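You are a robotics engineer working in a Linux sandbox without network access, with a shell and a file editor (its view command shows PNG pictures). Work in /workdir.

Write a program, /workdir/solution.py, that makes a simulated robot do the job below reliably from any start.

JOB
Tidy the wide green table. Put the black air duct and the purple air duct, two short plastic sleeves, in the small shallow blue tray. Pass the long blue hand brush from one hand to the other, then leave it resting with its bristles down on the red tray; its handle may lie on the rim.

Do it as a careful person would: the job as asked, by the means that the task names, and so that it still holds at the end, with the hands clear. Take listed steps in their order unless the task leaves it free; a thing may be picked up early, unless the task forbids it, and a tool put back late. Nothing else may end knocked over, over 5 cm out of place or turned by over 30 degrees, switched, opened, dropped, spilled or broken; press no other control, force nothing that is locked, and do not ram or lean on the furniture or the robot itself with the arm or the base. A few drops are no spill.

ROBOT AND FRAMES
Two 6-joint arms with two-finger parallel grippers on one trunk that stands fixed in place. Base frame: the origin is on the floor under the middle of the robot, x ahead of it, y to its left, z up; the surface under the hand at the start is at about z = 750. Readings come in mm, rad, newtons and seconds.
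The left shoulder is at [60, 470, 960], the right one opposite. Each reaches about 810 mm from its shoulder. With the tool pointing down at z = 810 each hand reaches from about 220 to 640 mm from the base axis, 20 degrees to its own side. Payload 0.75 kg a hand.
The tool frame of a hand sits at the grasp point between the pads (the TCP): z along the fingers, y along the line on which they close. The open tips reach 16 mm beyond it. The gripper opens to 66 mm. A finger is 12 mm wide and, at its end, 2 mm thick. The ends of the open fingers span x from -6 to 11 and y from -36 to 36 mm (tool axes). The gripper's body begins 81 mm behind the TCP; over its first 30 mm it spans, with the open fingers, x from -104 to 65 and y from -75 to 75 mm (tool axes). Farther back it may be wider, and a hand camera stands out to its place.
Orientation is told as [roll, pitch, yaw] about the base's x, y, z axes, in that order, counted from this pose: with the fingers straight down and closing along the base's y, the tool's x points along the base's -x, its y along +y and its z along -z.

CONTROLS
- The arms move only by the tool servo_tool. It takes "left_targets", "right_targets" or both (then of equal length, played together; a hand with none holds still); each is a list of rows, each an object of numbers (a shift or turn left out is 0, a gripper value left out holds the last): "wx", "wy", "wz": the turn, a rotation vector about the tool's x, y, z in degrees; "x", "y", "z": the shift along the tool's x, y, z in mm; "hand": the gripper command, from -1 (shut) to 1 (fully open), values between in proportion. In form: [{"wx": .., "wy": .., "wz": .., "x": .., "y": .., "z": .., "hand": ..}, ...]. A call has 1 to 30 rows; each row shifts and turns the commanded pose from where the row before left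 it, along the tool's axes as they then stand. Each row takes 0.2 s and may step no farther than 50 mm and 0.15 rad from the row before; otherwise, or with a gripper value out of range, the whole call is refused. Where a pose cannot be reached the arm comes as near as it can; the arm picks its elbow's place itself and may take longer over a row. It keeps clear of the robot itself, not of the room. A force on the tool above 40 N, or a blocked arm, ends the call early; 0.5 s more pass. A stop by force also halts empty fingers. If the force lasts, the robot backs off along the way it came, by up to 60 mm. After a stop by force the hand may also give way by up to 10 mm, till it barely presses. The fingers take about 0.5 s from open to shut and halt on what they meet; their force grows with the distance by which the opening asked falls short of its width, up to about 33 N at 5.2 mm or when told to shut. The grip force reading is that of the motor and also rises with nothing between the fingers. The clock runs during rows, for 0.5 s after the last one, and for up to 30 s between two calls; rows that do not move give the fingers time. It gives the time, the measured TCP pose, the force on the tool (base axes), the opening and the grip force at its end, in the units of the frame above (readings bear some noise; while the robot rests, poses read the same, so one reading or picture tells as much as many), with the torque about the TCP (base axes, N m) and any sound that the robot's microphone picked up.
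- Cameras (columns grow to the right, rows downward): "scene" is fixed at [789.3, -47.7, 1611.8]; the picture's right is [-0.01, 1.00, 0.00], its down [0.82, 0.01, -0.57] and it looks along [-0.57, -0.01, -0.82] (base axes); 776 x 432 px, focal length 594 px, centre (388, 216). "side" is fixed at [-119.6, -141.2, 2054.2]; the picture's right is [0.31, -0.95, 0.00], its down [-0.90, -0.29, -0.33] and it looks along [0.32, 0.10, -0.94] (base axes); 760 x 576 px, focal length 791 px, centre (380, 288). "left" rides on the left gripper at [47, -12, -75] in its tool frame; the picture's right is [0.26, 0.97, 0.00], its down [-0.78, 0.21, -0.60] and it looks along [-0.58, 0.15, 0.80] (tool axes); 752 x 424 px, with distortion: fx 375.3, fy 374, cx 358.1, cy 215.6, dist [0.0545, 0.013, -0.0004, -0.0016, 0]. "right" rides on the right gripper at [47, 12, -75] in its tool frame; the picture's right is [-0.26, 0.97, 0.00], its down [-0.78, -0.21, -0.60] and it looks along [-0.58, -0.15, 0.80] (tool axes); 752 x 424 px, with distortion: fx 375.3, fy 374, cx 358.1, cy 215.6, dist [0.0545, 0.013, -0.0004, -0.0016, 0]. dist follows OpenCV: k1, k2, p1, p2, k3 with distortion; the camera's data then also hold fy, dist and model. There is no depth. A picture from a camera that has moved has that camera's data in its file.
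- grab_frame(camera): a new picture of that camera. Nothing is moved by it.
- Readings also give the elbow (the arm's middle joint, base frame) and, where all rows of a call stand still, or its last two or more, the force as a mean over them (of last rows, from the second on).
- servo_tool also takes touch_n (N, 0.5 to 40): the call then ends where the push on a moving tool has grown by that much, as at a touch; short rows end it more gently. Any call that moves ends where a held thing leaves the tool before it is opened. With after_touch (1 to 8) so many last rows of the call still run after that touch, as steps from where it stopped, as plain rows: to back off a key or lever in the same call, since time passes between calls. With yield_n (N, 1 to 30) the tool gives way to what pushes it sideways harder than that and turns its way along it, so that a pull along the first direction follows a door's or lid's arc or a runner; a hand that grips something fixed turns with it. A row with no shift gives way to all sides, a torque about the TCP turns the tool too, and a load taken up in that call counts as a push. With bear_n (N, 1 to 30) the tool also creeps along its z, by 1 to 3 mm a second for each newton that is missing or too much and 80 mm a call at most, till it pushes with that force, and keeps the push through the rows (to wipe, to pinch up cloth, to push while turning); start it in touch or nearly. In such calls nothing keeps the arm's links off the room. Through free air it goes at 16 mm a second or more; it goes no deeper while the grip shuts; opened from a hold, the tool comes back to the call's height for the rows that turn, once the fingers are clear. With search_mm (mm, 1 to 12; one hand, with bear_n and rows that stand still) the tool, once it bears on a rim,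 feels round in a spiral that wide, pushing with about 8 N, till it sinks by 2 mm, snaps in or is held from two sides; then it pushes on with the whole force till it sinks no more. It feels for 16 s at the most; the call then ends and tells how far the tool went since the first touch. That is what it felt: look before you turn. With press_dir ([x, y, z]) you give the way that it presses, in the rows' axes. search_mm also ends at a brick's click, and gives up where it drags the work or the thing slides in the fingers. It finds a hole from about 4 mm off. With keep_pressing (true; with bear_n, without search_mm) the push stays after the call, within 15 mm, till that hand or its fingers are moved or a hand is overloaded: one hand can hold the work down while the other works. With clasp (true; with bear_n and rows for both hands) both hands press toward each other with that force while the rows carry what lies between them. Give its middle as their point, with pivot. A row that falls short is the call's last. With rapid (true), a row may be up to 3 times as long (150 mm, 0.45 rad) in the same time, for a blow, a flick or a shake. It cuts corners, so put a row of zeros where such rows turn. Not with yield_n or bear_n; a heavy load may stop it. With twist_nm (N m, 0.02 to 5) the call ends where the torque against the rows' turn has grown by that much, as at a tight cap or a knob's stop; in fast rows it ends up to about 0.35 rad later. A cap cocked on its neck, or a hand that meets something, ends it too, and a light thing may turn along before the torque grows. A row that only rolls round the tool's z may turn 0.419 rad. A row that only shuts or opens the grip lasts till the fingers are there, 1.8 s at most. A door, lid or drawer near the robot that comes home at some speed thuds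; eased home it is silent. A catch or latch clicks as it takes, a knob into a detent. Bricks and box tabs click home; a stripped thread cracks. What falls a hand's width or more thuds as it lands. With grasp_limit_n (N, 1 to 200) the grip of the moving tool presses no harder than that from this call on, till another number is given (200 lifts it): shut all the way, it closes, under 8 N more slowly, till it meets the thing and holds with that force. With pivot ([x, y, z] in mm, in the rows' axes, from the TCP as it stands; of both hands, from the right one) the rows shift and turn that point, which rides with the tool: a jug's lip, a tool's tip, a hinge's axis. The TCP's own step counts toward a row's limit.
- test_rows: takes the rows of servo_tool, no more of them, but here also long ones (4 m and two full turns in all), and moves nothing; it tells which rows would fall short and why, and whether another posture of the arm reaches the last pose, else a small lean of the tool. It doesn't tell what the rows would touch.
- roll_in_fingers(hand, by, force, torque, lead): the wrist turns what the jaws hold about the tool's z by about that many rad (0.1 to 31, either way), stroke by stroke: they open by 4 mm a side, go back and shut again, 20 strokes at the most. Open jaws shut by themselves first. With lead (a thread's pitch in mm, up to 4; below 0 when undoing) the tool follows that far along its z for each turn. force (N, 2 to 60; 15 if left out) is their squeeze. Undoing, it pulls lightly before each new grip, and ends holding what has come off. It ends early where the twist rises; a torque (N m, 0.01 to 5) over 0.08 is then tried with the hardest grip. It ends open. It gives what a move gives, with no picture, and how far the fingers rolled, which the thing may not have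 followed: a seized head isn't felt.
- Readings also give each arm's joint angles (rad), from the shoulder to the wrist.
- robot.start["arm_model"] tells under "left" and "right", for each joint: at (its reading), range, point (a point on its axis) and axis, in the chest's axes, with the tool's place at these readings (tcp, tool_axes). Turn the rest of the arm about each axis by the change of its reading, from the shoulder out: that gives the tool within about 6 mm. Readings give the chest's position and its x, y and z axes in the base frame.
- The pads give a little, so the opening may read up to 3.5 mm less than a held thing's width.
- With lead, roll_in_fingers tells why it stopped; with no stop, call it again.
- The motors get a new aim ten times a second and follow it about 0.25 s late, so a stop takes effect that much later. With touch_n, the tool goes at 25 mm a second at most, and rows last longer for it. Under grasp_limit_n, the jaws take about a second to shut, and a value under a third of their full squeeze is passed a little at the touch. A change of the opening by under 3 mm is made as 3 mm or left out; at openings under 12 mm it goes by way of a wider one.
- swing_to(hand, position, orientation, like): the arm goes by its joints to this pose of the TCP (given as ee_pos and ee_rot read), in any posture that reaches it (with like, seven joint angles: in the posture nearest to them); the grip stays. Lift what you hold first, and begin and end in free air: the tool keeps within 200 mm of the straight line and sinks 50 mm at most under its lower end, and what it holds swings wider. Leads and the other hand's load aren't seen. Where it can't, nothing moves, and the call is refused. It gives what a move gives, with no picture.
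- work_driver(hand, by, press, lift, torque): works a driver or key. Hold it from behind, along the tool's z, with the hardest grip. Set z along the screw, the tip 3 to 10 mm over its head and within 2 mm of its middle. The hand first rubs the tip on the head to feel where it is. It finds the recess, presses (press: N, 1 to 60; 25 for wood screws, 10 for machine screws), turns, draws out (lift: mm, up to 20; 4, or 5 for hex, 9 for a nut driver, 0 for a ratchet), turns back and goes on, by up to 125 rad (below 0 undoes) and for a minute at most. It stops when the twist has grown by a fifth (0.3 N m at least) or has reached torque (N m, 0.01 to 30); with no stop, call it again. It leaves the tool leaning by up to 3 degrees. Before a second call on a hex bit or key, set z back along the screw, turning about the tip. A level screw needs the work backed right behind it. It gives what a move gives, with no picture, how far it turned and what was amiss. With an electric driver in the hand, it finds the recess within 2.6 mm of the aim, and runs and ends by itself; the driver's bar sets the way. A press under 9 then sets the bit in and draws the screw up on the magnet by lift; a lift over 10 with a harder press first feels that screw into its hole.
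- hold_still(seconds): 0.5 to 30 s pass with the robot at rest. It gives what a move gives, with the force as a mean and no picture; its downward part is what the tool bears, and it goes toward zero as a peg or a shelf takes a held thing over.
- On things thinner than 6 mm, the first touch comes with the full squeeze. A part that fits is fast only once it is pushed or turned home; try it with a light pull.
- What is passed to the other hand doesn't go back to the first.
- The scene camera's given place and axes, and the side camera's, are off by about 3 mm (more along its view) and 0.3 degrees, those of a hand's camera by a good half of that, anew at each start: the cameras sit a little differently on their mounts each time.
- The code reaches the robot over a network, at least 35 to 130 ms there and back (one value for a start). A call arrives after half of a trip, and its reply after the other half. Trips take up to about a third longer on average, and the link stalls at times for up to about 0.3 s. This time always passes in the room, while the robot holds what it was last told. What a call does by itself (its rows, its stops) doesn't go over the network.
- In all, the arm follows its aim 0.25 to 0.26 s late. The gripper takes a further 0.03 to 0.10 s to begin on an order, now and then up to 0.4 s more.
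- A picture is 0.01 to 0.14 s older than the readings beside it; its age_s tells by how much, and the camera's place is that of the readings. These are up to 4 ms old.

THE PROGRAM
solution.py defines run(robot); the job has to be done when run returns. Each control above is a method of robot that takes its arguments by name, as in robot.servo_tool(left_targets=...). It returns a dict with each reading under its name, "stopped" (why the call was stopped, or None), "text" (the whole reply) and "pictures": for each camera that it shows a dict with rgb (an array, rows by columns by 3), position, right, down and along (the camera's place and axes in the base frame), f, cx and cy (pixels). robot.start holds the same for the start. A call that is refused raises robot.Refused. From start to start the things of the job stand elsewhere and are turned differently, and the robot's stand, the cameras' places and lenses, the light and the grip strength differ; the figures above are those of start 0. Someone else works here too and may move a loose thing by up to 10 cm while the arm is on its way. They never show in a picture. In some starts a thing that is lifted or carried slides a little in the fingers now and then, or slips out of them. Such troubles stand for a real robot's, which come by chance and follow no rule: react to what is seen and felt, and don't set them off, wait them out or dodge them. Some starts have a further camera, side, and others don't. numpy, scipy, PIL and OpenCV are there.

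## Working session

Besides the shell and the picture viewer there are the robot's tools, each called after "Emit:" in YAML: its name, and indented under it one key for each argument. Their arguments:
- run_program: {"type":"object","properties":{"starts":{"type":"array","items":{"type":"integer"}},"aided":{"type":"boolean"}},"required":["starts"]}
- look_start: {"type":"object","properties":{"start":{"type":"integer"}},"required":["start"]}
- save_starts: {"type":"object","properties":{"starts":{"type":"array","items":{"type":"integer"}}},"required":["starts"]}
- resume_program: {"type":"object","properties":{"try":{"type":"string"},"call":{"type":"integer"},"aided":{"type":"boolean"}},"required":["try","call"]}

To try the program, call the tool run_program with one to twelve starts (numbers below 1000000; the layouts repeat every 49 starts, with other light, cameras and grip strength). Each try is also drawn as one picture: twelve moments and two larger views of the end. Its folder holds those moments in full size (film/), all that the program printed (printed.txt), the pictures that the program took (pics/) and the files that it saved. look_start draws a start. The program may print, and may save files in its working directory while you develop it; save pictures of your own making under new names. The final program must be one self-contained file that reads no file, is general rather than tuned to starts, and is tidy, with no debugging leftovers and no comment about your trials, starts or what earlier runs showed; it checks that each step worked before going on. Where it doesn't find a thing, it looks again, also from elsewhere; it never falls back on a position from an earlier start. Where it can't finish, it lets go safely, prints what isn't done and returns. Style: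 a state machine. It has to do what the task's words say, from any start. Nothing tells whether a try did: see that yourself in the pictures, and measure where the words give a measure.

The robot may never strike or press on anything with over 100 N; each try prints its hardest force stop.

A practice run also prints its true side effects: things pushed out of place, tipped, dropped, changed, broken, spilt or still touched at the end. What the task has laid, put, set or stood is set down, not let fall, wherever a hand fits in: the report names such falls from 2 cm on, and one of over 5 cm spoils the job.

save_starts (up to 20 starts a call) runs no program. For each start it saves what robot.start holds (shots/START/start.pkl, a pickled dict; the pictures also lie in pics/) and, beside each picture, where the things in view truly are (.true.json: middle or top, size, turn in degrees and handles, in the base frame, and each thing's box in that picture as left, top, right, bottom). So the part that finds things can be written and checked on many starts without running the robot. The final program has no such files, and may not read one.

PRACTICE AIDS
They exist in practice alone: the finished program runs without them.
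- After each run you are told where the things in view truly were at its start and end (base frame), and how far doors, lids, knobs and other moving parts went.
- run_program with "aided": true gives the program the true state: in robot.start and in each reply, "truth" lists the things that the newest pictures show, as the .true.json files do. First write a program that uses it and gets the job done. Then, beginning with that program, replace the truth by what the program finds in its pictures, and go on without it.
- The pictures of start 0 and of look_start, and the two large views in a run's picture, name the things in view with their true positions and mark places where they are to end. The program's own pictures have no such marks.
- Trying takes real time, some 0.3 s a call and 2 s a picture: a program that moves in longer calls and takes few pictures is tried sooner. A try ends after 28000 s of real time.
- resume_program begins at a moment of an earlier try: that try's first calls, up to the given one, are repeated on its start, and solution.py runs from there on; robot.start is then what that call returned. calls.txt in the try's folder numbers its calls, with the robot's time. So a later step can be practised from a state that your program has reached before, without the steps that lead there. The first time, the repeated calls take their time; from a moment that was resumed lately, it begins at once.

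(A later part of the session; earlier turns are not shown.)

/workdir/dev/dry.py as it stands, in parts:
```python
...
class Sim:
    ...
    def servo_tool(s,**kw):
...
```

Emit:
run_program:
  starts: [3430,3432,3434,3436,3438,3440,3442,3444,3446,3448,3450,3452]
  aided: true

```text
start 3430: the program ran to its end; ended at 146 s after 115 calls; force stops 0; side effects: none; picture: runs/037_start3430/film.png
truly, at the start (base frame, mm): air duct middle [325.0, 70.0, 763.0], turned 175.0 degrees; blue tray middle [391.0, 182.0, 764.0], turned 20.0 degrees; air duct middle [412.0, 55.0, 763.0], turned 106.0 degrees; hand brush middle [310.0, -139.0, 789.0], turned -90.0 degrees; red reject tray middle [425.0, -200.0, 785.0], turned -90.0 degrees; fan power button middle [526.0, 195.0, 773.0], slid to -0.0 (shut 0.0, open 2.0); battery cell middle [545.0, 147.0, 768.0], turned -90.0 degrees; fan housing middle [545.0, 190.0, 774.0], turned -90.0 degrees; cell spring middle [545.0, 113.0, 763.0], slid to 1.3 (shut 0.0, open 3.0); motor lead middle [574.0, 261.0, 789.0]; trim ring middle [550.0, -309.0, 816.0], turned -90.0 degrees; air duct middle [550.0, -306.0, 799.0], turned -90.0 degrees; air duct middle [620.0, 150.0, 763.0], turned -90.0 degrees; impeller middle [550.0, -306.0, 797.0], turned -90.0 degrees; impeller middle [622.0, 255.0, 789.0], turned -90.0 degrees; fan housing middle [539.0, -70.0, 774.0], turned -95.0 degrees
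truly, at the end (base frame, mm): air duct middle [359.0, 171.0, 767.0], turned 136.0 degrees; blue tray middle [391.0, 182.0, 764.0], turned 20.0 degrees; air duct middle [421.0, 192.0, 767.0], turned 126.0 degrees; hand brush middle [425.0, -154.0, 803.0], turned -90.0 degrees; red reject tray middle [425.0, -200.0, 785.0], turned -90.0 degrees; trim ring middle [550.0, -309.0, 816.0], turned -90.0 degrees; fan power button middle [531.0, -356.0, 773.0], slid to -0.0 (shut 0.0, open 2.0); handle cover middle [550.0, -397.0, 781.0], turned -90.0 degrees; air duct middle [550.0, -306.0, 799.0], turned -90.0 degrees; impeller middle [550.0, -306.0, 797.0], turned -90.0 degrees; hand fan middle [550.0, -361.0, 774.0], turned -90.0 degrees; handle cover middle [548.0, 336.0, 760.0], turned -6.0 degrees; handle cover middle [554.0, 338.0, 757.0], turned 7.0 degrees; handle cover middle [548.0, 338.0, 751.0], turned 4.0 degrees; handle cover middle [551.0, 336.0, 754.0], turned -3.0 degrees; fan power button middle [625.0, -356.0, 773.0], slid to -0.0 (shut 0.0, open 2.0)
truly, parts that move: fan power button slides from 0 (shut) to 2 (open) mm: -0 at the start, -0 to -0 on the way, -0 at the end; cell spring slides from 0 (shut) to 3 (open) mm: 1.3 at the start, -0 to 1.3 on the way, -0 at the end; motor shaft turns from 0 (shut) to 360 (open) degrees: 0 at the start, 0 to 0 on the way, 0 at the end
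surv insp appr pick stow veri appr pick stow veri appr pick pres(l41r30Nr-15) take lay(r-56f30F) veri chec
[ 68  88.1] CLEAR left [-15,0,15]
The job is done.

start 3432: the program ran to its end; ended at 186 s after 157 calls; force stops 0; side effects: none; picture: runs/037_start3432/film.png
truly, at the start (base frame, mm): air duct middle [401.0, 81.0, 763.0], turned -125.0 degrees; blue tray middle [398.0, 219.0, 764.0], turned -103.0 degrees; air duct middle [383.0, -22.0, 763.0], turned -75.0 degrees; hand brush middle [281.0, -312.0, 789.0], turned 90.0 degrees; red reject tray middle [425.0, -250.0, 785.0], turned -90.0 degrees; fan power button middle [526.0, 145.0, 773.0], slid to -0.0 (shut 0.0, open 2.0); battery cell middle [545.0, 97.0, 768.0], turned -90.0 degrees; fan housing middle [545.0, 141.0, 774.0], turned -90.0 degrees; motor lead middle [573.0, 211.0, 789.0]; fan power button middle [520.0, -114.0, 773.0], slid to -0.0 (shut 0.0, open 2.0); fan housing middle [539.0, -120.0, 774.0], turned -95.0 degrees; air duct middle [620.0, 100.0, 763.0], turned -90.0 degrees; impeller middle [622.0, 205.0, 789.0], turned -90.0 degrees; motor shaft middle [622.0, -55.0, 780.0], turned to 0.0 degrees (shut 0.0, open 360.0); handle cover middle [548.0, 286.0, 760.0], turned -6.0 degrees; handle cover middle [551.0, 286.0, 754.0], turned -3.0 degrees
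truly, at the end (base frame, mm): air duct middle [392.0, 188.0, 767.0], turned -106.0 degrees; blue tray middle [399.0, 224.0, 764.0], turned -104.0 degrees; air duct middle [409.0, 249.0, 767.0], turned -11.0 degrees; hand brush middle [390.0, -181.0, 804.0], turned -65.0 degrees; red reject tray middle [425.0, -246.0, 785.0], turned -91.0 degrees; trim ring middle [550.0, -358.0, 816.0], turned -90.0 degrees; fan power button middle [531.0, -406.0, 773.0], slid to -0.0 (shut 0.0, open 2.0); air duct middle [550.0, -356.0, 799.0], turned -90.0 degrees; impeller middle [550.0, -356.0, 797.0], turned -90.0 degrees; handle cover middle [550.0, -447.0, 781.0], turned -90.0 degrees; hand fan middle [550.0, -410.0, 774.0], turned -90.0 degrees; handle cover middle [548.0, 286.0, 760.0], turned -6.0 degrees; handle cover middle [554.0, 288.0, 757.0], turned 7.0 degrees; motor lead middle [573.0, 211.0, 789.0]; trim ring middle [645.0, -358.0, 816.0], turned -90.0 degrees; fan power button middle [625.0, -406.0, 773.0], slid to -0.0 (shut 0.0, open 2.0)
truly, parts that move: fan power button slides from 0 (shut) to 2 (open) mm: -0 at the start, -0 to -0 on the way, -0 at the end; motor shaft turns from 0 (shut) to 360 (open) degrees: 0 at the start, 0 to 0 on the way, 0 at the end; cell spring slides from 0 (shut) to 3 (open) mm: 1.3 at the start, 1.3 to 1.3 on the way, 1.3 at the end
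surv insp appr pick stow veri appr pick appr pick stow veri appr pick pull(r74r0N) appr pick pres(r-56f10F) take lay(l55r43N) veri chec
[ 14  20.3] MISS left 26.0 3.3
[ 19  24.5] MISS left 0.0 4.7
[ 75  76.9] TRAY blue tray [2,5,0]
[126 145.8] MISS left 26.0 4.0
The job is done.

start 3434: the program ran to its end; ended at 414 s after 267 calls; force stops 0; side effects: cover tipped; cover tipped; reject tray tipped; duct on the floor; duct on the floor; cover on the floor; picture: runs/037_start3434/film.png
truly, at the start (base frame, mm): air duct middle [269.0, 145.0, 763.0], turned 136.0 degrees; blue tray middle [337.0, 260.0, 764.0], turned -171.0 degrees; air duct middle [440.0, 51.0, 763.0], turned 60.0 degrees; hand brush middle [277.0, -348.0, 789.0], turned 87.0 degrees; red reject tray middle [425.0, -250.0, 785.0], turned -90.0 degrees; fan power button middle [526.0, 145.0, 773.0], slid to -0.0 (shut 0.0, open 2.0); fan housing middle [545.0, 141.0, 774.0], turned -90.0 degrees; fan power button middle [520.0, -114.0, 773.0], slid to -0.0 (shut 0.0, open 2.0); battery cell middle [545.0, 97.0, 768.0], turned -90.0 degrees; motor lead middle [573.0, 211.0, 789.0]; fan housing middle [539.0, -120.0, 774.0], turned -95.0 degrees; cell spring middle [533.0, -196.0, 764.0], slid to -0.0 (shut 0.0, open 3.0); handle cover middle [548.0, 286.0, 760.0], turned -6.0 degrees; impeller middle [622.0, 205.0, 789.0], turned -90.0 degrees; handle cover middle [551.0, 286.0, 754.0], turned -3.0 degrees; handle cover middle [554.0, 288.0, 757.0], turned 7.0 degrees
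truly, at the end (base frame, mm): hand brush middle [421.0, 592.0, 487.0], turned -60.0 degrees; red reject tray middle [424.0, 368.0, 578.0], turned -88.0 degrees; trim ring middle [550.0, -358.0, 816.0], turned -90.0 degrees; air duct middle [550.0, -356.0, 799.0], turned -90.0 degrees; fan power button middle [531.0, -406.0, 773.0], slid to -0.0 (shut 0.0, open 2.0); impeller middle [550.0, -356.0, 797.0], turned -90.0 degrees; handle cover middle [550.0, -447.0, 781.0], turned -90.0 degrees; hand fan middle [550.0, -410.0, 774.0], turned -90.0 degrees; trim ring middle [645.0, -358.0, 816.0], turned -90.0 degrees; fan power button middle [625.0, -406.0, 773.0], slid to -0.0 (shut 0.0, open 2.0); cell spring middle [533.0, -196.0, 764.0], slid to -0.0 (shut 0.0, open 3.0); motor lead middle [573.0, 211.0, 789.0]; air duct middle [645.0, -356.0, 799.0], turned -90.0 degrees; impeller middle [645.0, -356.0, 797.0], turned -90.0 degrees; handle cover middle [645.0, -447.0, 781.0], turned -90.0 degrees; hand fan middle [645.0, -410.0, 774.0], turned -90.0 degrees
truly, parts that move: fan power button slides from 0 (shut) to 2 (open) mm: -0 at the start, -0 to -0 on the way, -0 at the end; cell spring slides from 0 (shut) to 3 (open) mm: -0 at the start, -0 to 1.3 on the way, -0 at the end; motor shaft turns from 0 (shut) to 360 (open) degrees: 0 at the start, 0 to 0 on the way, 0 at the end
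surv insp appr pick stow veri appr pick stow veri appr pick pres(r-56f10F) take pres(r55r43N) take lay(l55r43N) veri sear stud sear sear chec sear sear sear chec
  File "solution.py", line 2081, in check
    if not (self.look_down_on(carry(place, thing.points), height, thing) and self.in_its_tray(thing)):
                              ~~~~~^^^^^^^^^^^^^^^^^^^^^
  File "solution.py", line 50, in carry
    return np.asarray(points, float) @ T[:3, :3].T + T[:3, 3]
                                       ~^^^^^^^^
TypeError: 'NoneType' object is not subscriptable

start 3436: the program ran to its end; ended at 150 s after 120 calls; force stops 0; side effects: none; picture: runs/037_start3436/film.png
truly, at the start (base frame, mm): air duct middle [267.0, 63.0, 763.0], turned 142.0 degrees; blue tray middle [353.0, 207.0, 764.0], turned -130.0 degrees; air duct middle [390.0, -2.0, 763.0], turned 20.0 degrees; hand brush middle [310.0, -189.0, 789.0], turned -90.0 degrees; red reject tray middle [425.0, -250.0, 785.0], turned -90.0 degrees; fan power button middle [520.0, -115.0, 773.0], slid to -0.0 (shut 0.0, open 2.0); fan housing middle [539.0, -120.0, 774.0], turned -95.0 degrees; fan power button middle [526.0, 145.0, 773.0], slid to -0.0 (shut 0.0, open 2.0); trim ring middle [550.0, -359.0, 816.0], turned -90.0 degrees; battery cell middle [545.0, 97.0, 768.0], turned -90.0 degrees; fan housing middle [545.0, 140.0, 774.0], turned -90.0 degrees; air duct middle [550.0, -356.0, 799.0], turned -90.0 degrees; impeller middle [550.0, -356.0, 797.0], turned -90.0 degrees; impeller middle [605.0, -210.0, 757.0], turned -90.0 degrees; motor shaft middle [622.0, -55.0, 780.0], turned to 0.0 degrees (shut 0.0, open 360.0); motor core middle [622.0, -55.0, 764.0], turned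 -90.0 degrees
truly, at the end (base frame, mm): air duct middle [375.0, 230.0, 767.0], turned -79.0 degrees; blue tray middle [352.0, 207.0, 764.0], turned -130.0 degrees; air duct middle [330.0, 180.0, 767.0], turned 9.0 degrees; hand brush middle [422.0, -304.0, 803.0], turned -90.0 degrees; red reject tray middle [422.0, -350.0, 785.0], turned -90.0 degrees; trim ring middle [550.0, -359.0, 816.0], turned -90.0 degrees; air duct middle [550.0, -356.0, 799.0], turned -90.0 degrees; impeller middle [550.0, -356.0, 797.0], turned -90.0 degrees; handle cover middle [550.0, -447.0, 781.0], turned -90.0 degrees; hand fan middle [550.0, -411.0, 774.0], turned -90.0 degrees; handle cover middle [548.0, 286.0, 760.0], turned -6.0 degrees; handle cover middle [554.0, 288.0, 757.0], turned 7.0 degrees; handle cover middle [548.0, 288.0, 751.0], turned 4.0 degrees; handle cover middle [551.0, 286.0, 754.0], turned -3.0 degrees; trim ring middle [645.0, -358.0, 816.0], turned -90.0 degrees; fan power button middle [625.0, -406.0, 773.0], slid to -0.0 (shut 0.0, open 2.0)
truly, parts that move: fan power button slides from 0 (shut) to 2 (open) mm: -0 at the start, -0 to -0 on the way, -0 at the end; motor shaft turns from 0 (shut) to 360 (open) degrees: 0 at the start, 0 to 0 on the way, 0 at the end; cell spring slides from 0 (shut) to 3 (open) mm: 1.3 at the start, -0 to 1.3 on the way, -0 at the end
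surv insp appr pick stow veri appr pick stow veri appr pick appr pick pres(l55r43N) take lay(r-56f10F) veri chec
[ 63  80.2] TRAY red reject tray [-1,-29,0]
[ 64  81.4] TRAY red reject tray [-1,-25,0]
[ 65  81.4] TRAY red reject tray [-1,-46,0]
The job is done.

start 3438: the program ran to its end; ended at 163 s after 119 calls; force stops 0; side effects: none; picture: runs/037_start3438/film.png
truly, at the start (base frame, mm): air duct middle [307.0, 63.0, 763.0], turned -174.0 degrees; blue tray middle [433.0, 273.0, 764.0], turned -55.0 degrees; air duct middle [508.0, 39.0, 763.0], turned -88.0 degrees; hand brush middle [347.0, -189.0, 789.0], turned 87.0 degrees; red reject tray middle [475.0, -200.0, 785.0], turned -90.0 degrees; fan power button middle [570.0, -65.0, 773.0], slid to -0.0 (shut 0.0, open 2.0); fan power button middle [576.0, 195.0, 773.0], slid to -0.0 (shut 0.0, open 2.0)
truly, at the end (base frame, mm): air duct middle [452.0, 246.0, 767.0], turned -124.0 degrees; blue tray middle [433.0, 274.0, 764.0], turned -55.0 degrees; air duct middle [414.0, 300.0, 767.0], turned 7.0 degrees; hand brush middle [476.0, -243.0, 803.0], turned 91.0 degrees; red reject tray middle [475.0, -200.0, 785.0], turned -90.0 degrees; fan power button middle [581.0, -356.0, 773.0], slid to -0.0 (shut 0.0, open 2.0); trim ring middle [600.0, -309.0, 816.0], turned -90.0 degrees; handle cover middle [600.0, -397.0, 781.0], turned -90.0 degrees; air duct middle [600.0, -306.0, 799.0], turned -90.0 degrees; impeller middle [600.0, -306.0, 797.0], turned -90.0 degrees; hand fan middle [600.0, -361.0, 774.0], turned -90.0 degrees; handle cover middle [598.0, 336.0, 760.0], turned -6.0 degrees; handle cover middle [604.0, 338.0, 757.0], turned 7.0 degrees; handle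 cover middle [601.0, 336.0, 754.0], turned -3.0 degrees; fan housing middle [595.0, 190.0, 774.0], turned -90.0 degrees; fan power button middle [675.0, -356.0, 773.0], slid to -0.0 (shut 0.0, open 2.0)
truly, parts that move: fan power button slides from 0 (shut) to 2 (open) mm: -0 at the start, -0 to -0 on the way, -0 at the end; motor shaft turns from 0 (shut) to 360 (open) degrees: 0 at the start, 0 to 0 on the way, 0 at the end; cell spring slides from 0 (shut) to 3 (open) mm: 1.3 at the start, 1.3 to 1.3 on the way, 1.3 at the end
surv insp appr pick stow veri appr pick stow veri appr appr pick pres(l-113f30F) take lay(r-14r22F) veri chec
The job is done.

start 3440: the program ran to its end; ended at 146 s after 112 calls; force stops 0; side effects: none; picture: runs/037_start3440/film.png
truly, at the start (base frame, mm): air duct middle [266.0, 201.0, 763.0], turned -117.0 degrees; blue tray middle [393.0, 269.0, 764.0], turned -79.0 degrees; air duct middle [394.0, 3.0, 763.0], turned 80.0 degrees; hand brush middle [278.0, -181.0, 789.0], turned 100.0 degrees; red reject tray middle [425.0, -200.0, 785.0], turned -90.0 degrees; fan power button middle [526.0, 195.0, 773.0], slid to -0.0 (shut 0.0, open 2.0); fan housing middle [545.0, 191.0, 774.0], turned -90.0 degrees; battery cell middle [545.0, 147.0, 768.0], turned -90.0 degrees; fan power button middle [520.0, -64.0, 773.0], slid to -0.0 (shut 0.0, open 2.0); cell spring middle [533.0, -146.0, 764.0], slid to -0.0 (shut 0.0, open 3.0); fan housing middle [539.0, -70.0, 774.0], turned -95.0 degrees; trim ring middle [550.0, -308.0, 816.0], turned -90.0 degrees; air duct middle [550.0, -306.0, 799.0], turned -90.0 degrees; impeller middle [550.0, -306.0, 797.0], turned -90.0 degrees; impeller middle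 [622.0, 255.0, 789.0], turned -90.0 degrees; handle cover middle [548.0, 336.0, 760.0], turned -6.0 degrees
truly, at the end (base frame, mm): air duct middle [395.0, 233.0, 767.0], turned -104.0 degrees; blue tray middle [389.0, 267.0, 764.0], turned -78.0 degrees; air duct middle [382.0, 301.0, 767.0], turned 94.0 degrees; hand brush middle [424.0, -247.0, 803.0], turned 91.0 degrees; red reject tray middle [425.0, -200.0, 785.0], turned -90.0 degrees; trim ring middle [550.0, -308.0, 816.0], turned -90.0 degrees; fan power button middle [531.0, -356.0, 773.0], slid to -0.0 (shut 0.0, open 2.0); handle cover middle [550.0, -397.0, 781.0], turned -90.0 degrees; air duct middle [550.0, -306.0, 799.0], turned -90.0 degrees; impeller middle [550.0, -306.0, 797.0], turned -90.0 degrees; hand fan middle [550.0, -360.0, 774.0], turned -90.0 degrees; handle cover middle [548.0, 336.0, 760.0], turned -6.0 degrees; handle cover middle [554.0, 338.0, 757.0], turned 7.0 degrees; handle cover middle [548.0, 338.0, 751.0], turned 4.0 degrees; fan power button middle [625.0, -356.0, 773.0], slid to -0.0 (shut 0.0, open 2.0); trim ring middle [645.0, -308.0, 816.0], turned -90.0 degrees
truly, parts that move: fan power button slides from 0 (shut) to 2 (open) mm: -0 at the start, -0 to -0 on the way, -0 at the end; cell spring slides from 0 (shut) to 3 (open) mm: -0 at the start, -0 to 1.3 on the way, -0 at the end; motor shaft turns from 0 (shut) to 360 (open) degrees: 0 at the start, 0 to 0 on the way, 0 at the end
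surv insp appr pick stow veri appr pick stow veri appr pick pres(l-76f30F) take lay(r6r22F) veri chec
The job is done.

start 3442: the program ran to its end; ended at 181 s after 151 calls; force stops 0; side effects: none; picture: runs/037_start3442/film.png
truly, at the start (base frame, mm): air duct middle [328.0, -8.0, 763.0], turned -2.0 degrees; blue tray middle [363.0, 167.0, 764.0], turned -66.0 degrees; air duct middle [439.0, -67.0, 763.0], turned -11.0 degrees; hand brush middle [310.0, -189.0, 789.0], turned -90.0 degrees; red reject tray middle [425.0, -250.0, 785.0], turned -90.0 degrees; fan power button middle [526.0, 145.0, 773.0], slid to -0.0 (shut 0.0, open 2.0); battery cell middle [545.0, 97.0, 768.0], turned -90.0 degrees; cell spring middle [545.0, 63.0, 763.0], slid to 1.3 (shut 0.0, open 3.0); fan housing middle [545.0, 140.0, 774.0], turned -90.0 degrees; motor lead middle [574.0, 211.0, 789.0]; fan housing middle [539.0, -120.0, 774.0], turned -95.0 degrees; air duct middle [620.0, 100.0, 763.0], turned -90.0 degrees; motor shaft middle [622.0, -55.0, 780.0], turned to 0.0 degrees (shut 0.0, open 360.0); impeller middle [622.0, 205.0, 789.0], turned -90.0 degrees; motor core middle [622.0, -55.0, 764.0], turned -90.0 degrees; handle cover middle [548.0, 286.0, 760.0], turned -6.0 degrees
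truly, at the end (base frame, mm): air duct middle [385.0, 125.0, 767.0], turned 65.0 degrees; blue tray middle [365.0, 166.0, 764.0], turned -66.0 degrees; air duct middle [357.0, 184.0, 767.0], turned -92.0 degrees; hand brush middle [425.0, -206.0, 803.0], turned -89.0 degrees; red reject tray middle [425.0, -250.0, 785.0], turned -90.0 degrees; trim ring middle [550.0, -359.0, 816.0], turned -90.0 degrees; air duct middle [550.0, -356.0, 799.0], turned -90.0 degrees; fan power button middle [531.0, -406.0, 773.0], slid to -0.0 (shut 0.0, open 2.0); impeller middle [550.0, -356.0, 797.0], turned -90.0 degrees; handle cover middle [550.0, -447.0, 781.0], turned -90.0 degrees; hand fan middle [550.0, -411.0, 774.0], turned -90.0 degrees; handle cover middle [548.0, 286.0, 760.0], turned -6.0 degrees; handle cover middle [554.0, 288.0, 757.0], turned 7.0 degrees; handle cover middle [548.0, 288.0, 751.0], turned 4.0 degrees; handle cover middle [551.0, 286.0, 754.0], turned -3.0 degrees; trim ring middle [645.0, -358.0, 816.0], turned -90.0 degrees
truly, parts that move: fan power button slides from 0 (shut) to 2 (open) mm: -0 at the start, -0 to -0 on the way, -0 at the end; cell spring slides from 0 (shut) to 3 (open) mm: 1.3 at the start, 1.3 to 1.3 on the way, 1.3 at the end; motor shaft turns from 0 (shut) to 360 (open) degrees: 0 at the start, 0 to 0 on the way, 0 at the end
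surv insp appr pick stow veri appr pick stow veri appr pick pull(l118r20N) appr pick appr pick pres(l55r43Nr26) take lay(r-56f10F) veri chec
[ 15  21.5] MISS left 0.0 6.1
[ 94 109.4] MISS left 26.0 7.3
The job is done.

start 3444: the program ran to its end; ended at 232 s after 154 calls; force stops 0; side effects: none; picture: runs/037_start3444/film.png
truly, at the start (base frame, mm): air duct middle [360.0, 146.0, 763.0], turned 178.0 degrees; blue tray middle [301.0, 257.0, 764.0], turned 19.0 degrees; air duct middle [339.0, 34.0, 763.0], turned -65.0 degrees; hand brush middle [260.0, -139.0, 789.0], turned -90.0 degrees; red reject tray middle [375.0, -200.0, 785.0], turned -90.0 degrees; fan power button middle [476.0, 195.0, 773.0], slid to -0.0 (shut 0.0, open 2.0); fan housing middle [495.0, 190.0, 774.0], turned -90.0 degrees; battery cell middle [495.0, 147.0, 768.0], turned -90.0 degrees; motor lead middle [524.0, 261.0, 789.0]; trim ring middle [500.0, -308.0, 816.0], turned -90.0 degrees; cell spring middle [495.0, 113.0, 763.0], slid to 1.3 (shut 0.0, open 3.0); fan power button middle [470.0, -65.0, 773.0], slid to -0.0 (shut 0.0, open 2.0); air duct middle [500.0, -306.0, 799.0], turned -90.0 degrees; impeller middle [500.0, -306.0, 797.0], turned -90.0 degrees; fan housing middle [489.0, -70.0, 774.0], turned -95.0 degrees; impeller middle [572.0, 255.0, 789.0], turned -90.0 degrees
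truly, at the end (base frame, mm): air duct middle [332.0, 265.0, 767.0], turned -179.0 degrees; blue tray middle [301.0, 257.0, 764.0], turned 19.0 degrees; air duct middle [269.0, 247.0, 767.0], turned -57.0 degrees; hand brush middle [372.0, -155.0, 803.0], turned -90.0 degrees; red reject tray middle [375.0, -200.0, 785.0], turned -90.0 degrees; trim ring middle [500.0, -308.0, 816.0], turned -90.0 degrees; handle cover middle [500.0, -397.0, 781.0], turned -90.0 degrees; fan power button middle [481.0, -356.0, 773.0], slid to -0.0 (shut 0.0, open 2.0); air duct middle [500.0, -306.0, 799.0], turned -90.0 degrees; impeller middle [500.0, -306.0, 797.0], turned -90.0 degrees; hand fan middle [500.0, -361.0, 774.0], turned -90.0 degrees; handle cover middle [498.0, 336.0, 760.0], turned -6.0 degrees; handle cover middle [504.0, 338.0, 757.0], turned 7.0 degrees; handle cover middle [498.0, 338.0, 751.0], turned 4.0 degrees; handle cover middle [501.0, 336.0, 754.0], turned -3.0 degrees; trim ring middle [595.0, -308.0, 816.0], turned -90.0 degrees
truly, parts that move: fan power button slides from 0 (shut) to 2 (open) mm: -0 at the start, -0 to -0 on the way, -0 at the end; cell spring slides from 0 (shut) to 3 (open) mm: 1.3 at the start, 1.3 to 1.3 on the way, 1.3 at the end; motor shaft turns from 0 (shut) to 360 (open) degrees: 0 at the start, 0 to 0 on the way, 0 at the end
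surv insp appr pick stow veri appr pick appr pick stow veri appr pick appr pick pull(l118r20N) appr pick pres(l6r22F) take lay(r-77f40F) veri chec
[ 76 111.0] MISS left 26.0 11.1
[125 197.1] MISS right 0.0 4.1
The job is done.

start 3446: the program ran to its end; ended at 143 s after 117 calls; force stops 0; side effects: none; picture: runs/037_start3446/film.png
truly, at the start (base frame, mm): air duct middle [309.0, 189.0, 763.0], turned -167.0 degrees; blue tray middle [426.0, 205.0, 764.0], turned 97.0 degrees; air duct middle [433.0, 21.0, 763.0], turned 35.0 degrees; hand brush middle [325.0, -134.0, 789.0], turned -88.0 degrees; red reject tray middle [475.0, -200.0, 785.0], turned -90.0 degrees; fan power button middle [576.0, 195.0, 773.0], slid to -0.0 (shut 0.0, open 2.0); battery cell middle [595.0, 147.0, 768.0], turned -90.0 degrees; fan housing middle [595.0, 190.0, 774.0], turned -90.0 degrees; fan power button middle [570.0, -65.0, 773.0], slid to -0.0 (shut 0.0, open 2.0); fan housing middle [589.0, -70.0, 774.0], turned -95.0 degrees; motor lead middle [624.0, 261.0, 789.0]; air duct middle [670.0, 150.0, 763.0], turned -90.0 degrees; motor shaft middle [672.0, -5.0, 780.0], turned to 0.0 degrees (shut 0.0, open 360.0); handle cover middle [598.0, 336.0, 760.0], turned -6.0 degrees; impeller middle [672.0, 255.0, 789.0], turned -90.0 degrees; handle cover middle [601.0, 336.0, 754.0], turned -3.0 degrees
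truly, at the end (base frame, mm): air duct middle [430.0, 171.0, 767.0], turned -146.0 degrees; blue tray middle [427.0, 204.0, 764.0], turned 97.0 degrees; air duct middle [424.0, 236.0, 767.0], turned 115.0 degrees; hand brush middle [472.0, -152.0, 803.0], turned -89.0 degrees; red reject tray middle [475.0, -200.0, 785.0], turned -90.0 degrees; trim ring middle [600.0, -309.0, 816.0], turned -90.0 degrees; fan power button middle [581.0, -356.0, 773.0], slid to -0.0 (shut 0.0, open 2.0); handle cover middle [600.0, -397.0, 781.0], turned -90.0 degrees; air duct middle [600.0, -306.0, 799.0], turned -90.0 degrees; impeller middle [600.0, -306.0, 797.0], turned -90.0 degrees; hand fan middle [600.0, -361.0, 774.0], turned -90.0 degrees; handle cover middle [598.0, 336.0, 760.0], turned -6.0 degrees; handle cover middle [598.0, 338.0, 751.0], turned 4.0 degrees; handle cover middle [604.0, 338.0, 757.0], turned 7.0 degrees; fan housing middle [595.0, 190.0, 774.0], turned -90.0 degrees; fan power button middle [675.0, -356.0, 773.0], slid to -0.0 (shut 0.0, open 2.0)
truly, parts that move: fan power button slides from 0 (shut) to 2 (open) mm: -0 at the start, -0 to -0 on the way, -0 at the end; motor shaft turns from 0 (shut) to 360 (open) degrees: 0 at the start, 0 to 0 on the way, 0 at the end; cell spring slides from 0 (shut) to 3 (open) mm: 1.3 at the start, -0 to 1.3 on the way, -0 at the end
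surv insp appr pick stow veri appr pick stow veri appr pick pres(l49r38N) take lay(r-56f20F) veri chec
The job is done.

start 3448: the program ran to its end; ended at 168 s after 134 calls; force stops 0; side effects: none; picture: runs/037_start3448/film.png
truly, at the start (base frame, mm): air duct middle [342.0, 52.0, 763.0], turned -168.0 degrees; blue tray middle [328.0, 220.0, 764.0], turned -169.0 degrees; air duct middle [420.0, 63.0, 763.0], turned -12.0 degrees; hand brush middle [286.0, -151.0, 789.0], turned -98.0 degrees; red reject tray middle [425.0, -200.0, 785.0], turned -90.0 degrees; fan power button middle [520.0, -64.0, 773.0], slid to -0.0 (shut 0.0, open 2.0); cell spring middle [533.0, -146.0, 764.0], slid to -0.0 (shut 0.0, open 3.0); fan housing middle [539.0, -70.0, 774.0], turned -95.0 degrees; trim ring middle [550.0, -308.0, 816.0], turned -90.0 degrees; air duct middle [550.0, -306.0, 799.0], turned -90.0 degrees; impeller middle [550.0, -306.0, 797.0], turned -90.0 degrees; impeller middle [605.0, -160.0, 757.0], turned -90.0 degrees; motor shaft middle [622.0, -5.0, 780.0], turned to 0.0 degrees (shut 0.0, open 360.0); fan power button middle [526.0, 195.0, 773.0], slid to -0.0 (shut 0.0, open 2.0); hand fan middle [550.0, -360.0, 774.0], turned -90.0 degrees; motor core middle [622.0, -5.0, 764.0], turned -90.0 degrees
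truly, at the end (base frame, mm): air duct middle [361.0, 225.0, 767.0], turned -157.0 degrees; blue tray middle [328.0, 219.0, 764.0], turned -169.0 degrees; air duct middle [294.0, 213.0, 767.0], turned -80.0 degrees; hand brush middle [421.0, -158.0, 802.0], turned -89.0 degrees; red reject tray middle [425.0, -200.0, 785.0], turned -90.0 degrees; trim ring middle [550.0, -308.0, 816.0], turned -90.0 degrees; fan power button middle [531.0, -356.0, 773.0], slid to -0.0 (shut 0.0, open 2.0); handle cover middle [550.0, -397.0, 781.0], turned -90.0 degrees; air duct middle [550.0, -306.0, 799.0], turned -90.0 degrees; impeller middle [550.0, -306.0, 797.0], turned -90.0 degrees; hand fan middle [550.0, -360.0, 774.0], turned -90.0 degrees; handle cover middle [548.0, 336.0, 760.0], turned -6.0 degrees; handle cover middle [554.0, 338.0, 757.0], turned 7.0 degrees; handle cover middle [548.0, 338.0, 751.0], turned 4.0 degrees; handle cover middle [551.0, 336.0, 754.0], turned -3.0 degrees; motor lead middle [573.0, 261.0, 789.0]
truly, parts that move: fan power button slides from 0 (shut) to 2 (open) mm: -0 at the start, -0 to -0 on the way, -0 at the end; cell spring slides from 0 (shut) to 3 (open) mm: -0 at the start, -0 to 1.3 on the way, -0 at the end; motor shaft turns from 0 (shut) to 360 (open) degrees: 0 at the start, 0 to 0 on the way, 0 at the end
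surv insp appr pick stow veri appr pick appr pick stow veri appr pick appr pick pres(l41r30Nr-26) take lay(r-56f30F) veri chec
[ 75  92.8] MISS left 0.0 16.4
The job is done.

start 3450: the program ran to its end; ended at 169 s after 124 calls; force stops 0; side effects: none; picture: runs/037_start3450/film.png
truly, at the start (base frame, mm): air duct middle [333.0, 138.0, 763.0], turned -45.0 degrees; blue tray middle [293.0, 241.0, 764.0], turned 1.0 degrees; air duct middle [439.0, -19.0, 763.0], turned -100.0 degrees; hand brush middle [274.0, -66.0, 789.0], turned -90.0 degrees; red reject tray middle [425.0, -200.0, 785.0], turned -90.0 degrees; fan power button middle [526.0, 195.0, 773.0], slid to -0.0 (shut 0.0, open 2.0); trim ring middle [550.0, -309.0, 816.0], turned -90.0 degrees; cell spring middle [533.0, -146.0, 764.0], slid to -0.0 (shut 0.0, open 3.0); fan housing middle [545.0, 190.0, 774.0], turned -90.0 degrees; air duct middle [550.0, -306.0, 799.0], turned -90.0 degrees; impeller middle [550.0, -306.0, 797.0], turned -90.0 degrees; battery cell middle [545.0, 147.0, 768.0], turned -90.0 degrees; motor lead middle [574.0, 261.0, 789.0]; fan housing middle [539.0, -70.0, 774.0], turned -95.0 degrees; impeller middle [605.0, -160.0, 757.0], turned -90.0 degrees; impeller middle [622.0, 255.0, 789.0], turned -90.0 degrees
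truly, at the end (base frame, mm): air duct middle [331.0, 239.0, 767.0], turned -29.0 degrees; blue tray middle [297.0, 240.0, 764.0], turned 0.0 degrees; air duct middle [275.0, 245.0, 767.0], turned 66.0 degrees; hand brush middle [417.0, -150.0, 803.0], turned -89.0 degrees; red reject tray middle [425.0, -200.0, 785.0], turned -90.0 degrees; trim ring middle [550.0, -309.0, 816.0], turned -90.0 degrees; fan power button middle [531.0, -356.0, 773.0], slid to -0.0 (shut 0.0, open 2.0); handle cover middle [550.0, -397.0, 781.0], turned -90.0 degrees; air duct middle [550.0, -306.0, 799.0], turned -90.0 degrees; impeller middle [550.0, -306.0, 797.0], turned -90.0 degrees; hand fan middle [550.0, -361.0, 774.0], turned -90.0 degrees; handle cover middle [548.0, 336.0, 760.0], turned -6.0 degrees; handle cover middle [554.0, 338.0, 757.0], turned 7.0 degrees; handle cover middle [548.0, 338.0, 751.0], turned 4.0 degrees; fan power button middle [625.0, -356.0, 773.0], slid to -0.0 (shut 0.0, open 2.0); fan housing middle [545.0, 190.0, 774.0], turned -90.0 degrees
truly, parts that move: fan power button slides from 0 (shut) to 2 (open) mm: -0 at the start, -0 to -0 on the way, -0 at the end; cell spring slides from 0 (shut) to 3 (open) mm: -0 at the start, -0 to -0 on the way, -0 at the end; motor shaft turns from 0 (shut) to 360 (open) degrees: 0 at the start, 0 to 0 on the way, 0 at the end
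surv insp appr pick stow veri appr pick stow veri appr pick pres(l6r22F) take lay(r-77f40F) veri chec
[ 89 120.8] SLID brush [3,11,-9] [-1,-1,2]
[107 141.3] SLID brush [5,-3,14] [1,-6,0]
The job is done.

start 3452: the program ran to its end; ended at 164 s after 125 calls; force stops 0; side effects: none; picture: runs/037_start3452/film.png
truly, at the start (base frame, mm): air duct middle [281.0, 163.0, 763.0], turned -96.0 degrees; blue tray middle [380.0, 180.0, 764.0], turned -90.0 degrees; air duct middle [237.0, -7.0, 763.0], turned 91.0 degrees; hand brush middle [237.0, -374.0, 789.0], turned 98.0 degrees; red reject tray middle [375.0, -250.0, 785.0], turned -90.0 degrees; fan power button middle [476.0, 145.0, 773.0], slid to -0.0 (shut 0.0, open 2.0); battery cell middle [495.0, 97.0, 768.0], turned -90.0 degrees; trim ring middle [500.0, -358.0, 816.0], turned -90.0 degrees; cell spring middle [495.0, 63.0, 763.0], slid to 1.3 (shut 0.0, open 3.0); cell spring middle [483.0, -196.0, 764.0], slid to -0.0 (shut 0.0, open 3.0); fan housing middle [495.0, 140.0, 774.0], turned -90.0 degrees; air duct middle [500.0, -356.0, 799.0], turned -90.0 degrees; impeller middle [500.0, -356.0, 797.0], turned -90.0 degrees; fan housing middle [489.0, -120.0, 774.0], turned -95.0 degrees; motor lead middle [524.0, 211.0, 789.0]; impeller middle [555.0, -210.0, 757.0], turned -90.0 degrees
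truly, at the end (base frame, mm): air duct middle [382.0, 146.0, 767.0], turned -98.0 degrees; blue tray middle [380.0, 180.0, 764.0], turned -90.0 degrees; air duct middle [379.0, 214.0, 767.0], turned -74.0 degrees; hand brush middle [341.0, -208.0, 802.0], turned -75.0 degrees; red reject tray middle [375.0, -250.0, 785.0], turned -90.0 degrees; trim ring middle [500.0, -358.0, 816.0], turned -90.0 degrees; air duct middle [500.0, -356.0, 799.0], turned -90.0 degrees; impeller middle [500.0, -356.0, 797.0], turned -90.0 degrees; fan power button middle [481.0, -406.0, 773.0], slid to -0.0 (shut 0.0, open 2.0); handle cover middle [500.0, -447.0, 781.0], turned -90.0 degrees; hand fan middle [500.0, -411.0, 774.0], turned -90.0 degrees; motor core middle [500.0, -353.0, 772.0], turned -90.0 degrees; handle cover middle [498.0, 286.0, 760.0], turned -6.0 degrees; handle cover middle [504.0, 288.0, 757.0], turned 7.0 degrees; trim ring middle [595.0, -358.0, 816.0], turned -90.0 degrees; fan power button middle [575.0, -406.0, 773.0], slid to -0.0 (shut 0.0, open 2.0)
truly, parts that move: fan power button slides from 0 (shut) to 2 (open) mm: -0 at the start, -0 to -0 on the way, -0 at the end; cell spring slides from 0 (shut) to 3 (open) mm: 1.3 at the start, -0 to 1.3 on the way, -0 at the end; motor shaft turns from 0 (shut) to 360 (open) degrees: 0 at the start, 0 to 0 on the way, 0 at the end
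surv insp appr pick stow veri appr pick stow veri appr pick pres(r-76f0F) take lay(l55r43N) veri chec
The job is done.
```

View /workdir/runs/037_start3434/film.png

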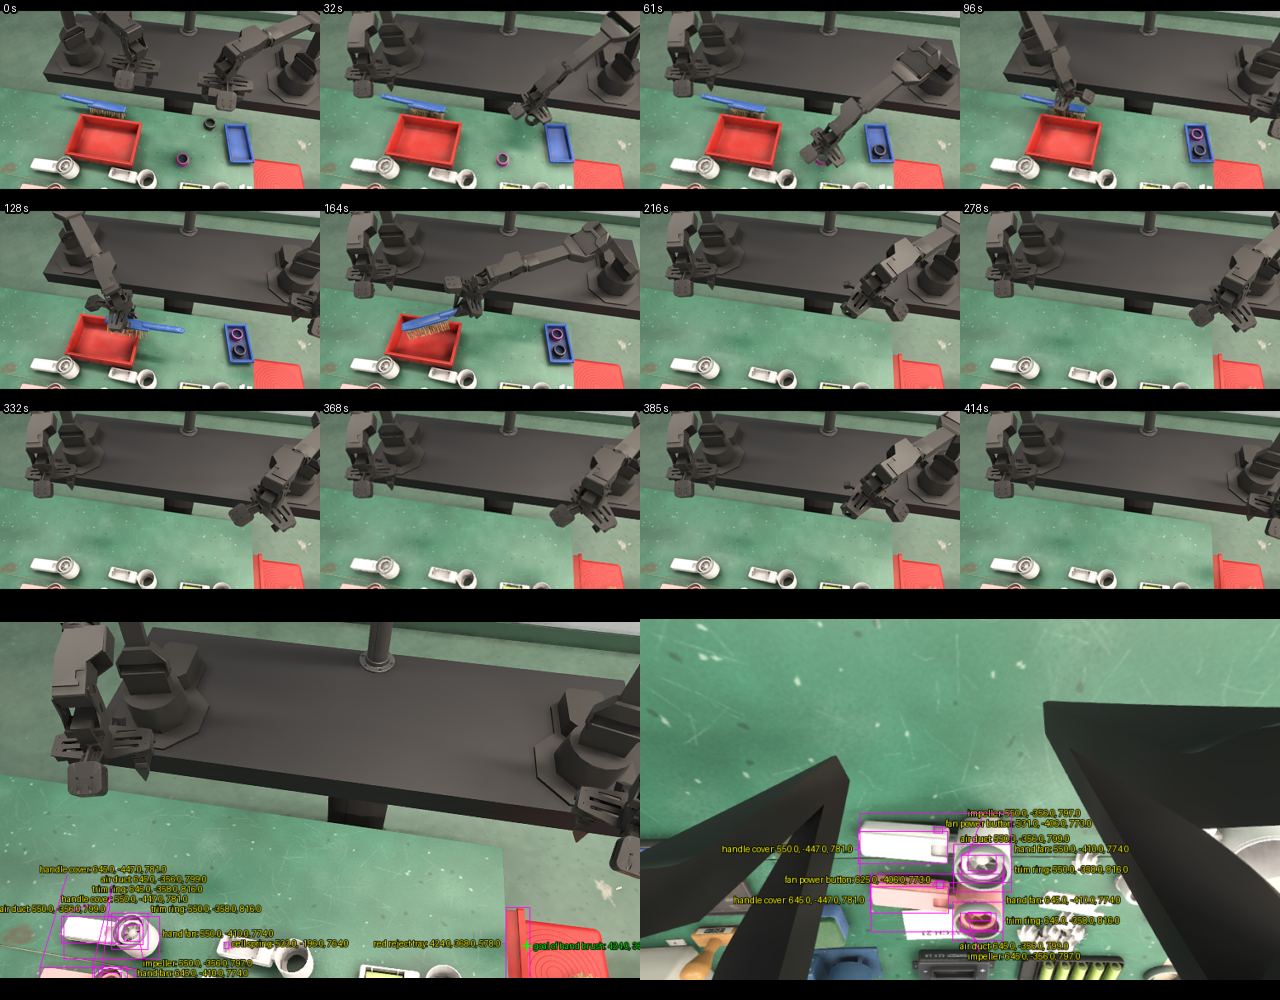

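```bash
cd /workdir; grep -n "== lay" runs/037_start3434/log.txt | head -2; awk '/== lay/{f=1} f' runs/037_start3434/log.txt | head -36 | cut -c1-190
```

```text
96:[113 155.1] == lay brush left 55r43N open 21.4 57.7
[113 155.1] == lay brush left 55r43N open 21.4 57.7
[113 155.1] route left room 26 from [366,-8,942] to [374,-133,952] 6
[115 160.0] pic 50 scene rede[2,-2,0]133/160 blue[3,0,-0]88/88 pure[3,-0,0]27/28 blake[5,-2,-0]25/27
[115 160.0] pic 51 side rede[2,-3,0]137/146 blue[4,-0,-0]100/101 pure[2,-1,-0]28/28 blake[4,-1,-0]25/28
[117 160.0] pic 52 held brue[1,-2,0]p7r-0(p6t7)106/106
[118 160.0] pic 53  l[374,-135,945]sk[2,-1,-2][0,-1,-1] rede[2,-2,-0]27/27 brue[6,-3,-2]p6r1(p6t7)23/29
[120 163.3] pic 54 scene rede[2,-2,0]132/160 blue[3,-1,-0]71/88 pure[3,-0,0]27/28 blake[5,-1,-0]24/27
[120 163.3] pic 55 side rede[2,-3,-0]107/118 blue[5,0,-0]52/52 pure[3,-1,-0]20/21
[122 163.3] pic 56 held brue[3,-1,2]p8r-1(p7t7)106/106
[123 163.3] pic 57  l[369,-131,945]sk[2,-1,-2][0,-2,-1] rede[3,-2,-0]25/30 brue[3,-3,7]p6r-1(p7t7)6/15?
[129 173.1] TRAY red reject tray [-5,18,0]
[129 175.1] lag left [-5,-14,-87,-36,107,47] [-5,-14,-8,-8,8,8] [-1,-1,1,1,-1,-1]
[129 175.1] == verify brush left 55r43N open 21.9 57.7
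[129 175.1] route left room 18 from [358,-95,888] to [342,-57,916] 2
[132 176.9] pic 58  l[345,-60,920]sk[3,-3,-2][-1,-1,-1] rede[7,-20,0]46/63 brue[40,-78,-78]p4r0(p16t16)4/82?
[132 176.9] route left room 40 from [345,-60,920] to [340,400,980] 12
[133 176.9] TRAY blue tray [-81,80,-455]
[133 176.9] TRAY red reject tray [-9,516,0]
[133 180.9] lag left [23,-4,-21,-51,15,45] [8,-4,-21,-45,15,8] [-1,-1,-1,-1,1,-1]
[134 180.9] TRAY blue tray [-91,-61,-289]
[134 181.9] route right room 40 from [339,-401,979] to [364,-238,1019] 5
[135 181.9] TRAY blue tray [0,3,-6]
[136 183.5] pic 59 suspect r[365,-238,1020]sk[2,-1,0][-2,-2,0] rede[16,-537,0]0/73?
[136 183.5] pic 60 scene rede[16,-538,0]132/160 blue[175,-23,750]75/88 pure[-244,609,-32]t0(7)27/28 blake[-176,618,-32]t0(7)23/27 brue[47,-585,-119]p6r0(p59t59)0/0?
[136 183.5] pic 61 side rede[15,-538,-0]112/118 blue[177,-22,750]52/52 pure[-244,608,-32]t0(7)18/19 brue[47,-585,-119]p6r0(p59t59)0/0?
[139 183.5] pic 62  r[365,-238,1021]sk[2,-1,0][-2,-2,0]
[139 183.5] == choose brush left 55r43N open 21.9 65.8
[139 183.5] == search brush left 55r43N open 21.9 65.8
[139 183.5] route right room 40 from [365,-238,1021] to [340,-400,980] 5
[140 188.1] pic 63 scene rede[4,0,-0]124/140 blu[340,259,764]0/74? pure[-244,608,-32]t0(7)0/13? blake[-177,618,-32]t0(7)0/27?
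[140 188.1] pic 64 side rede[3,-1,0]100/114 blu[340,259,764]0/90? pure[-244,608,-32]t0(7)0/15? blake[-177,618,-32]t0(7)0/26?
[142 188.1] == choose brush left 55r43N open 21.9 65.8
[142 188.1] == study brush left 55r43N open 21.9 65.8
[143 188.1] TRAY red reject tray [13,84,-207]
[143 199.8] route left room 40 from [342,402,985] to [350,430,1064] 6
[144 201.8] lag left [24,27,-29,-35,17,21] [8,27,-29,-8,17,21] [-1,1,-1,1,1,1]
```

```bash
cd /workdir; sed -n 122,132p runs/037_start3434/calls.txt; cat > solution.py <<'EOF'
def run(robot):
    print(robot.start['text'][:900])
EOF
```

```text
122 163.9 s grab_frame
123 164.6 s grab_frame
124 167.6 s servo_tool
125 168.4 s servo_tool
126 170.2 s servo_tool
127 171.3 s servo_tool
128 173.1 s servo_tool
129 175.1 s servo_tool
130 175.9 s servo_tool
131 176.9 s servo_tool
132 177.0 s grab_frame
```

Emit:
resume_program:
  try: "037_start3434"
  call: 128

```text
start 3434: the program ran to its end; ended at 173 s after 0 calls; force stops 0; side effects: brush is still touched; reject tray is still touched; picture: runs/038_start3434/film.png
truly, at the start (base frame, mm): air duct middle [269.0, 145.0, 763.0], turned 136.0 degrees; blue tray middle [337.0, 260.0, 764.0], turned -171.0 degrees; air duct middle [440.0, 51.0, 763.0], turned 60.0 degrees; hand brush middle [277.0, -348.0, 789.0], turned 87.0 degrees; red reject tray middle [425.0, -250.0, 785.0], turned -90.0 degrees; fan power button middle [526.0, 145.0, 773.0], slid to -0.0 (shut 0.0, open 2.0); fan housing middle [545.0, 141.0, 774.0], turned -90.0 degrees; fan power button middle [520.0, -114.0, 773.0], slid to -0.0 (shut 0.0, open 2.0); battery cell middle [545.0, 97.0, 768.0], turned -90.0 degrees; motor lead middle [573.0, 211.0, 789.0]; fan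 housing middle [539.0, -120.0, 774.0], turned -95.0 degrees; cell spring middle [533.0, -196.0, 764.0], slid to -0.0 (shut 0.0, open 3.0); handle cover middle [548.0, 286.0, 760.0], turned -6.0 degrees; impeller middle [622.0, 205.0, 789.0], turned -90.0 degrees; handle cover middle [551.0, 286.0, 754.0], turned -3.0 degrees; handle cover middle [554.0, 288.0, 757.0], turned 7.0 degrees
truly, at the end (base frame, mm): air duct middle [369.0, 263.0, 767.0], turned 144.0 degrees; blue tray middle [337.0, 260.0, 764.0], turned -171.0 degrees; air duct middle [303.0, 253.0, 767.0], turned -6.0 degrees; hand brush middle [390.0, -180.0, 809.0], turned -67.0 degrees; red reject tray middle [427.0, -254.0, 785.0], turned -90.0 degrees; fan housing middle [539.0, -120.0, 774.0], turned -95.0 degrees; cell spring middle [533.0, -196.0, 764.0], slid to -0.0 (shut 0.0, open 3.0); impeller middle [605.0, -210.0, 757.0], turned -90.0 degrees; trim ring middle [550.0, -358.0, 816.0], turned -90.0 degrees; motor core middle [622.0, -55.0, 764.0], turned -90.0 degrees; fan power button middle [531.0, -406.0, 773.0], slid to -0.0 (shut 0.0, open 2.0); air duct middle [550.0, -356.0, 799.0], turned -90.0 degrees; air duct middle [642.0, -135.0, 763.0], turned -90.0 degrees; impeller middle [550.0, -356.0, 797.0], turned -90.0 degrees; handle cover middle [550.0, -447.0, 781.0], turned -90.0 degrees; hand fan middle [550.0, -410.0, 774.0], turned -90.0 degrees
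truly, parts that move: fan power button slides from 0 (shut) to 2 (open) mm: -0 at the start, -0 to -0 on the way, -0 at the end; cell spring slides from 0 (shut) to 3 (open) mm: -0 at the start, -0 to -0 on the way, -0 at the end; motor shaft turns from 0 (shut) to 360 (open) degrees: 0 at the start, 0 to 0 on the way, 0 at the end
time_s: 173.1
left_ee_pos: [373.4, -131.3, 839.8]
left_ee_rot: [-0.04, -0.721, -1.127]
left_ft_force: [0.8, -2.8, 0.6]
left_mean force: [-0.82, 0.71, 1.12]
left_torque: [0.44, 0.16, -0.06]
left_grip_width: 21.9
left_finger_force: 14.1
left_joint angles: [1.066, 0.885, 0.0, 1.079, 0.18, 0.468, -0.208]
left_elbow: [189.9, 234.1, 1104.0]
left hand out of reach, approached as far as the arm can: row 1 (row 1: the arm can't take that pose from this posture; short by 0.0 mm and 0.052 rad)
right_ee_pos: [336.6, -399.4, 977.8]
right_ee_rot: [0.044, 0.023, 0.244]
right_ft_force: [6.2, 2.2, -1.0]
right_mean force: [6.79, 1.97, -0.99]
right_torque: [0.04, 0.15, -0.04]
right_grip_width: 57.7
right_finger_force: 0.1
right_joint angles: [0.22, -0.185, 0.0, 2.054, 0.045, 1.297, -0.037]
right_elbow: [63.1, -469.1, 1265.9]
left joints allow a turn about the tool's z of: [2.793, -3.142]
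chest position: [-
```

```bash
cd /workdir; cat > solution.py <<'EOF'
def run(robot):
    def show(tag, r):
        print(tag, r['time_s'], r['left_ee_pos'], r['left_ee_rot'], r['left_grip_width'], r['left_joint angles'], r['stopped'], [l for l in r['text'].split('\n') if 'short' in l or 'reach' in l], [k for k in r if 'reach' in k or 'short' in k])
    show('start', robot.start)
    print(robot.start['arm_model']['left']['range'] if 'arm_model' in robot.start else None)
    show('zero', robot.servo_tool(left_targets=[{'x': 0.0}] * 3))
    show('zero', robot.servo_tool(left_targets=[{'x': 0.0}] * 3))
    show('hand', robot.servo_tool(left_targets=[{'hand': 2 * 19 / 66 - 1}] * 3))
    show('hand', robot.servo_tool(left_targets=[{'hand': 2 * 22.5 / 66 - 1}]))
    show('hand', robot.servo_tool(left_targets=[{'hand': 2 * 36 / 66 - 1}]))
    show('back', robot.servo_tool(left_targets=[{'z': -10.0}] * 3))
EOF
```

```text
(no output)
```

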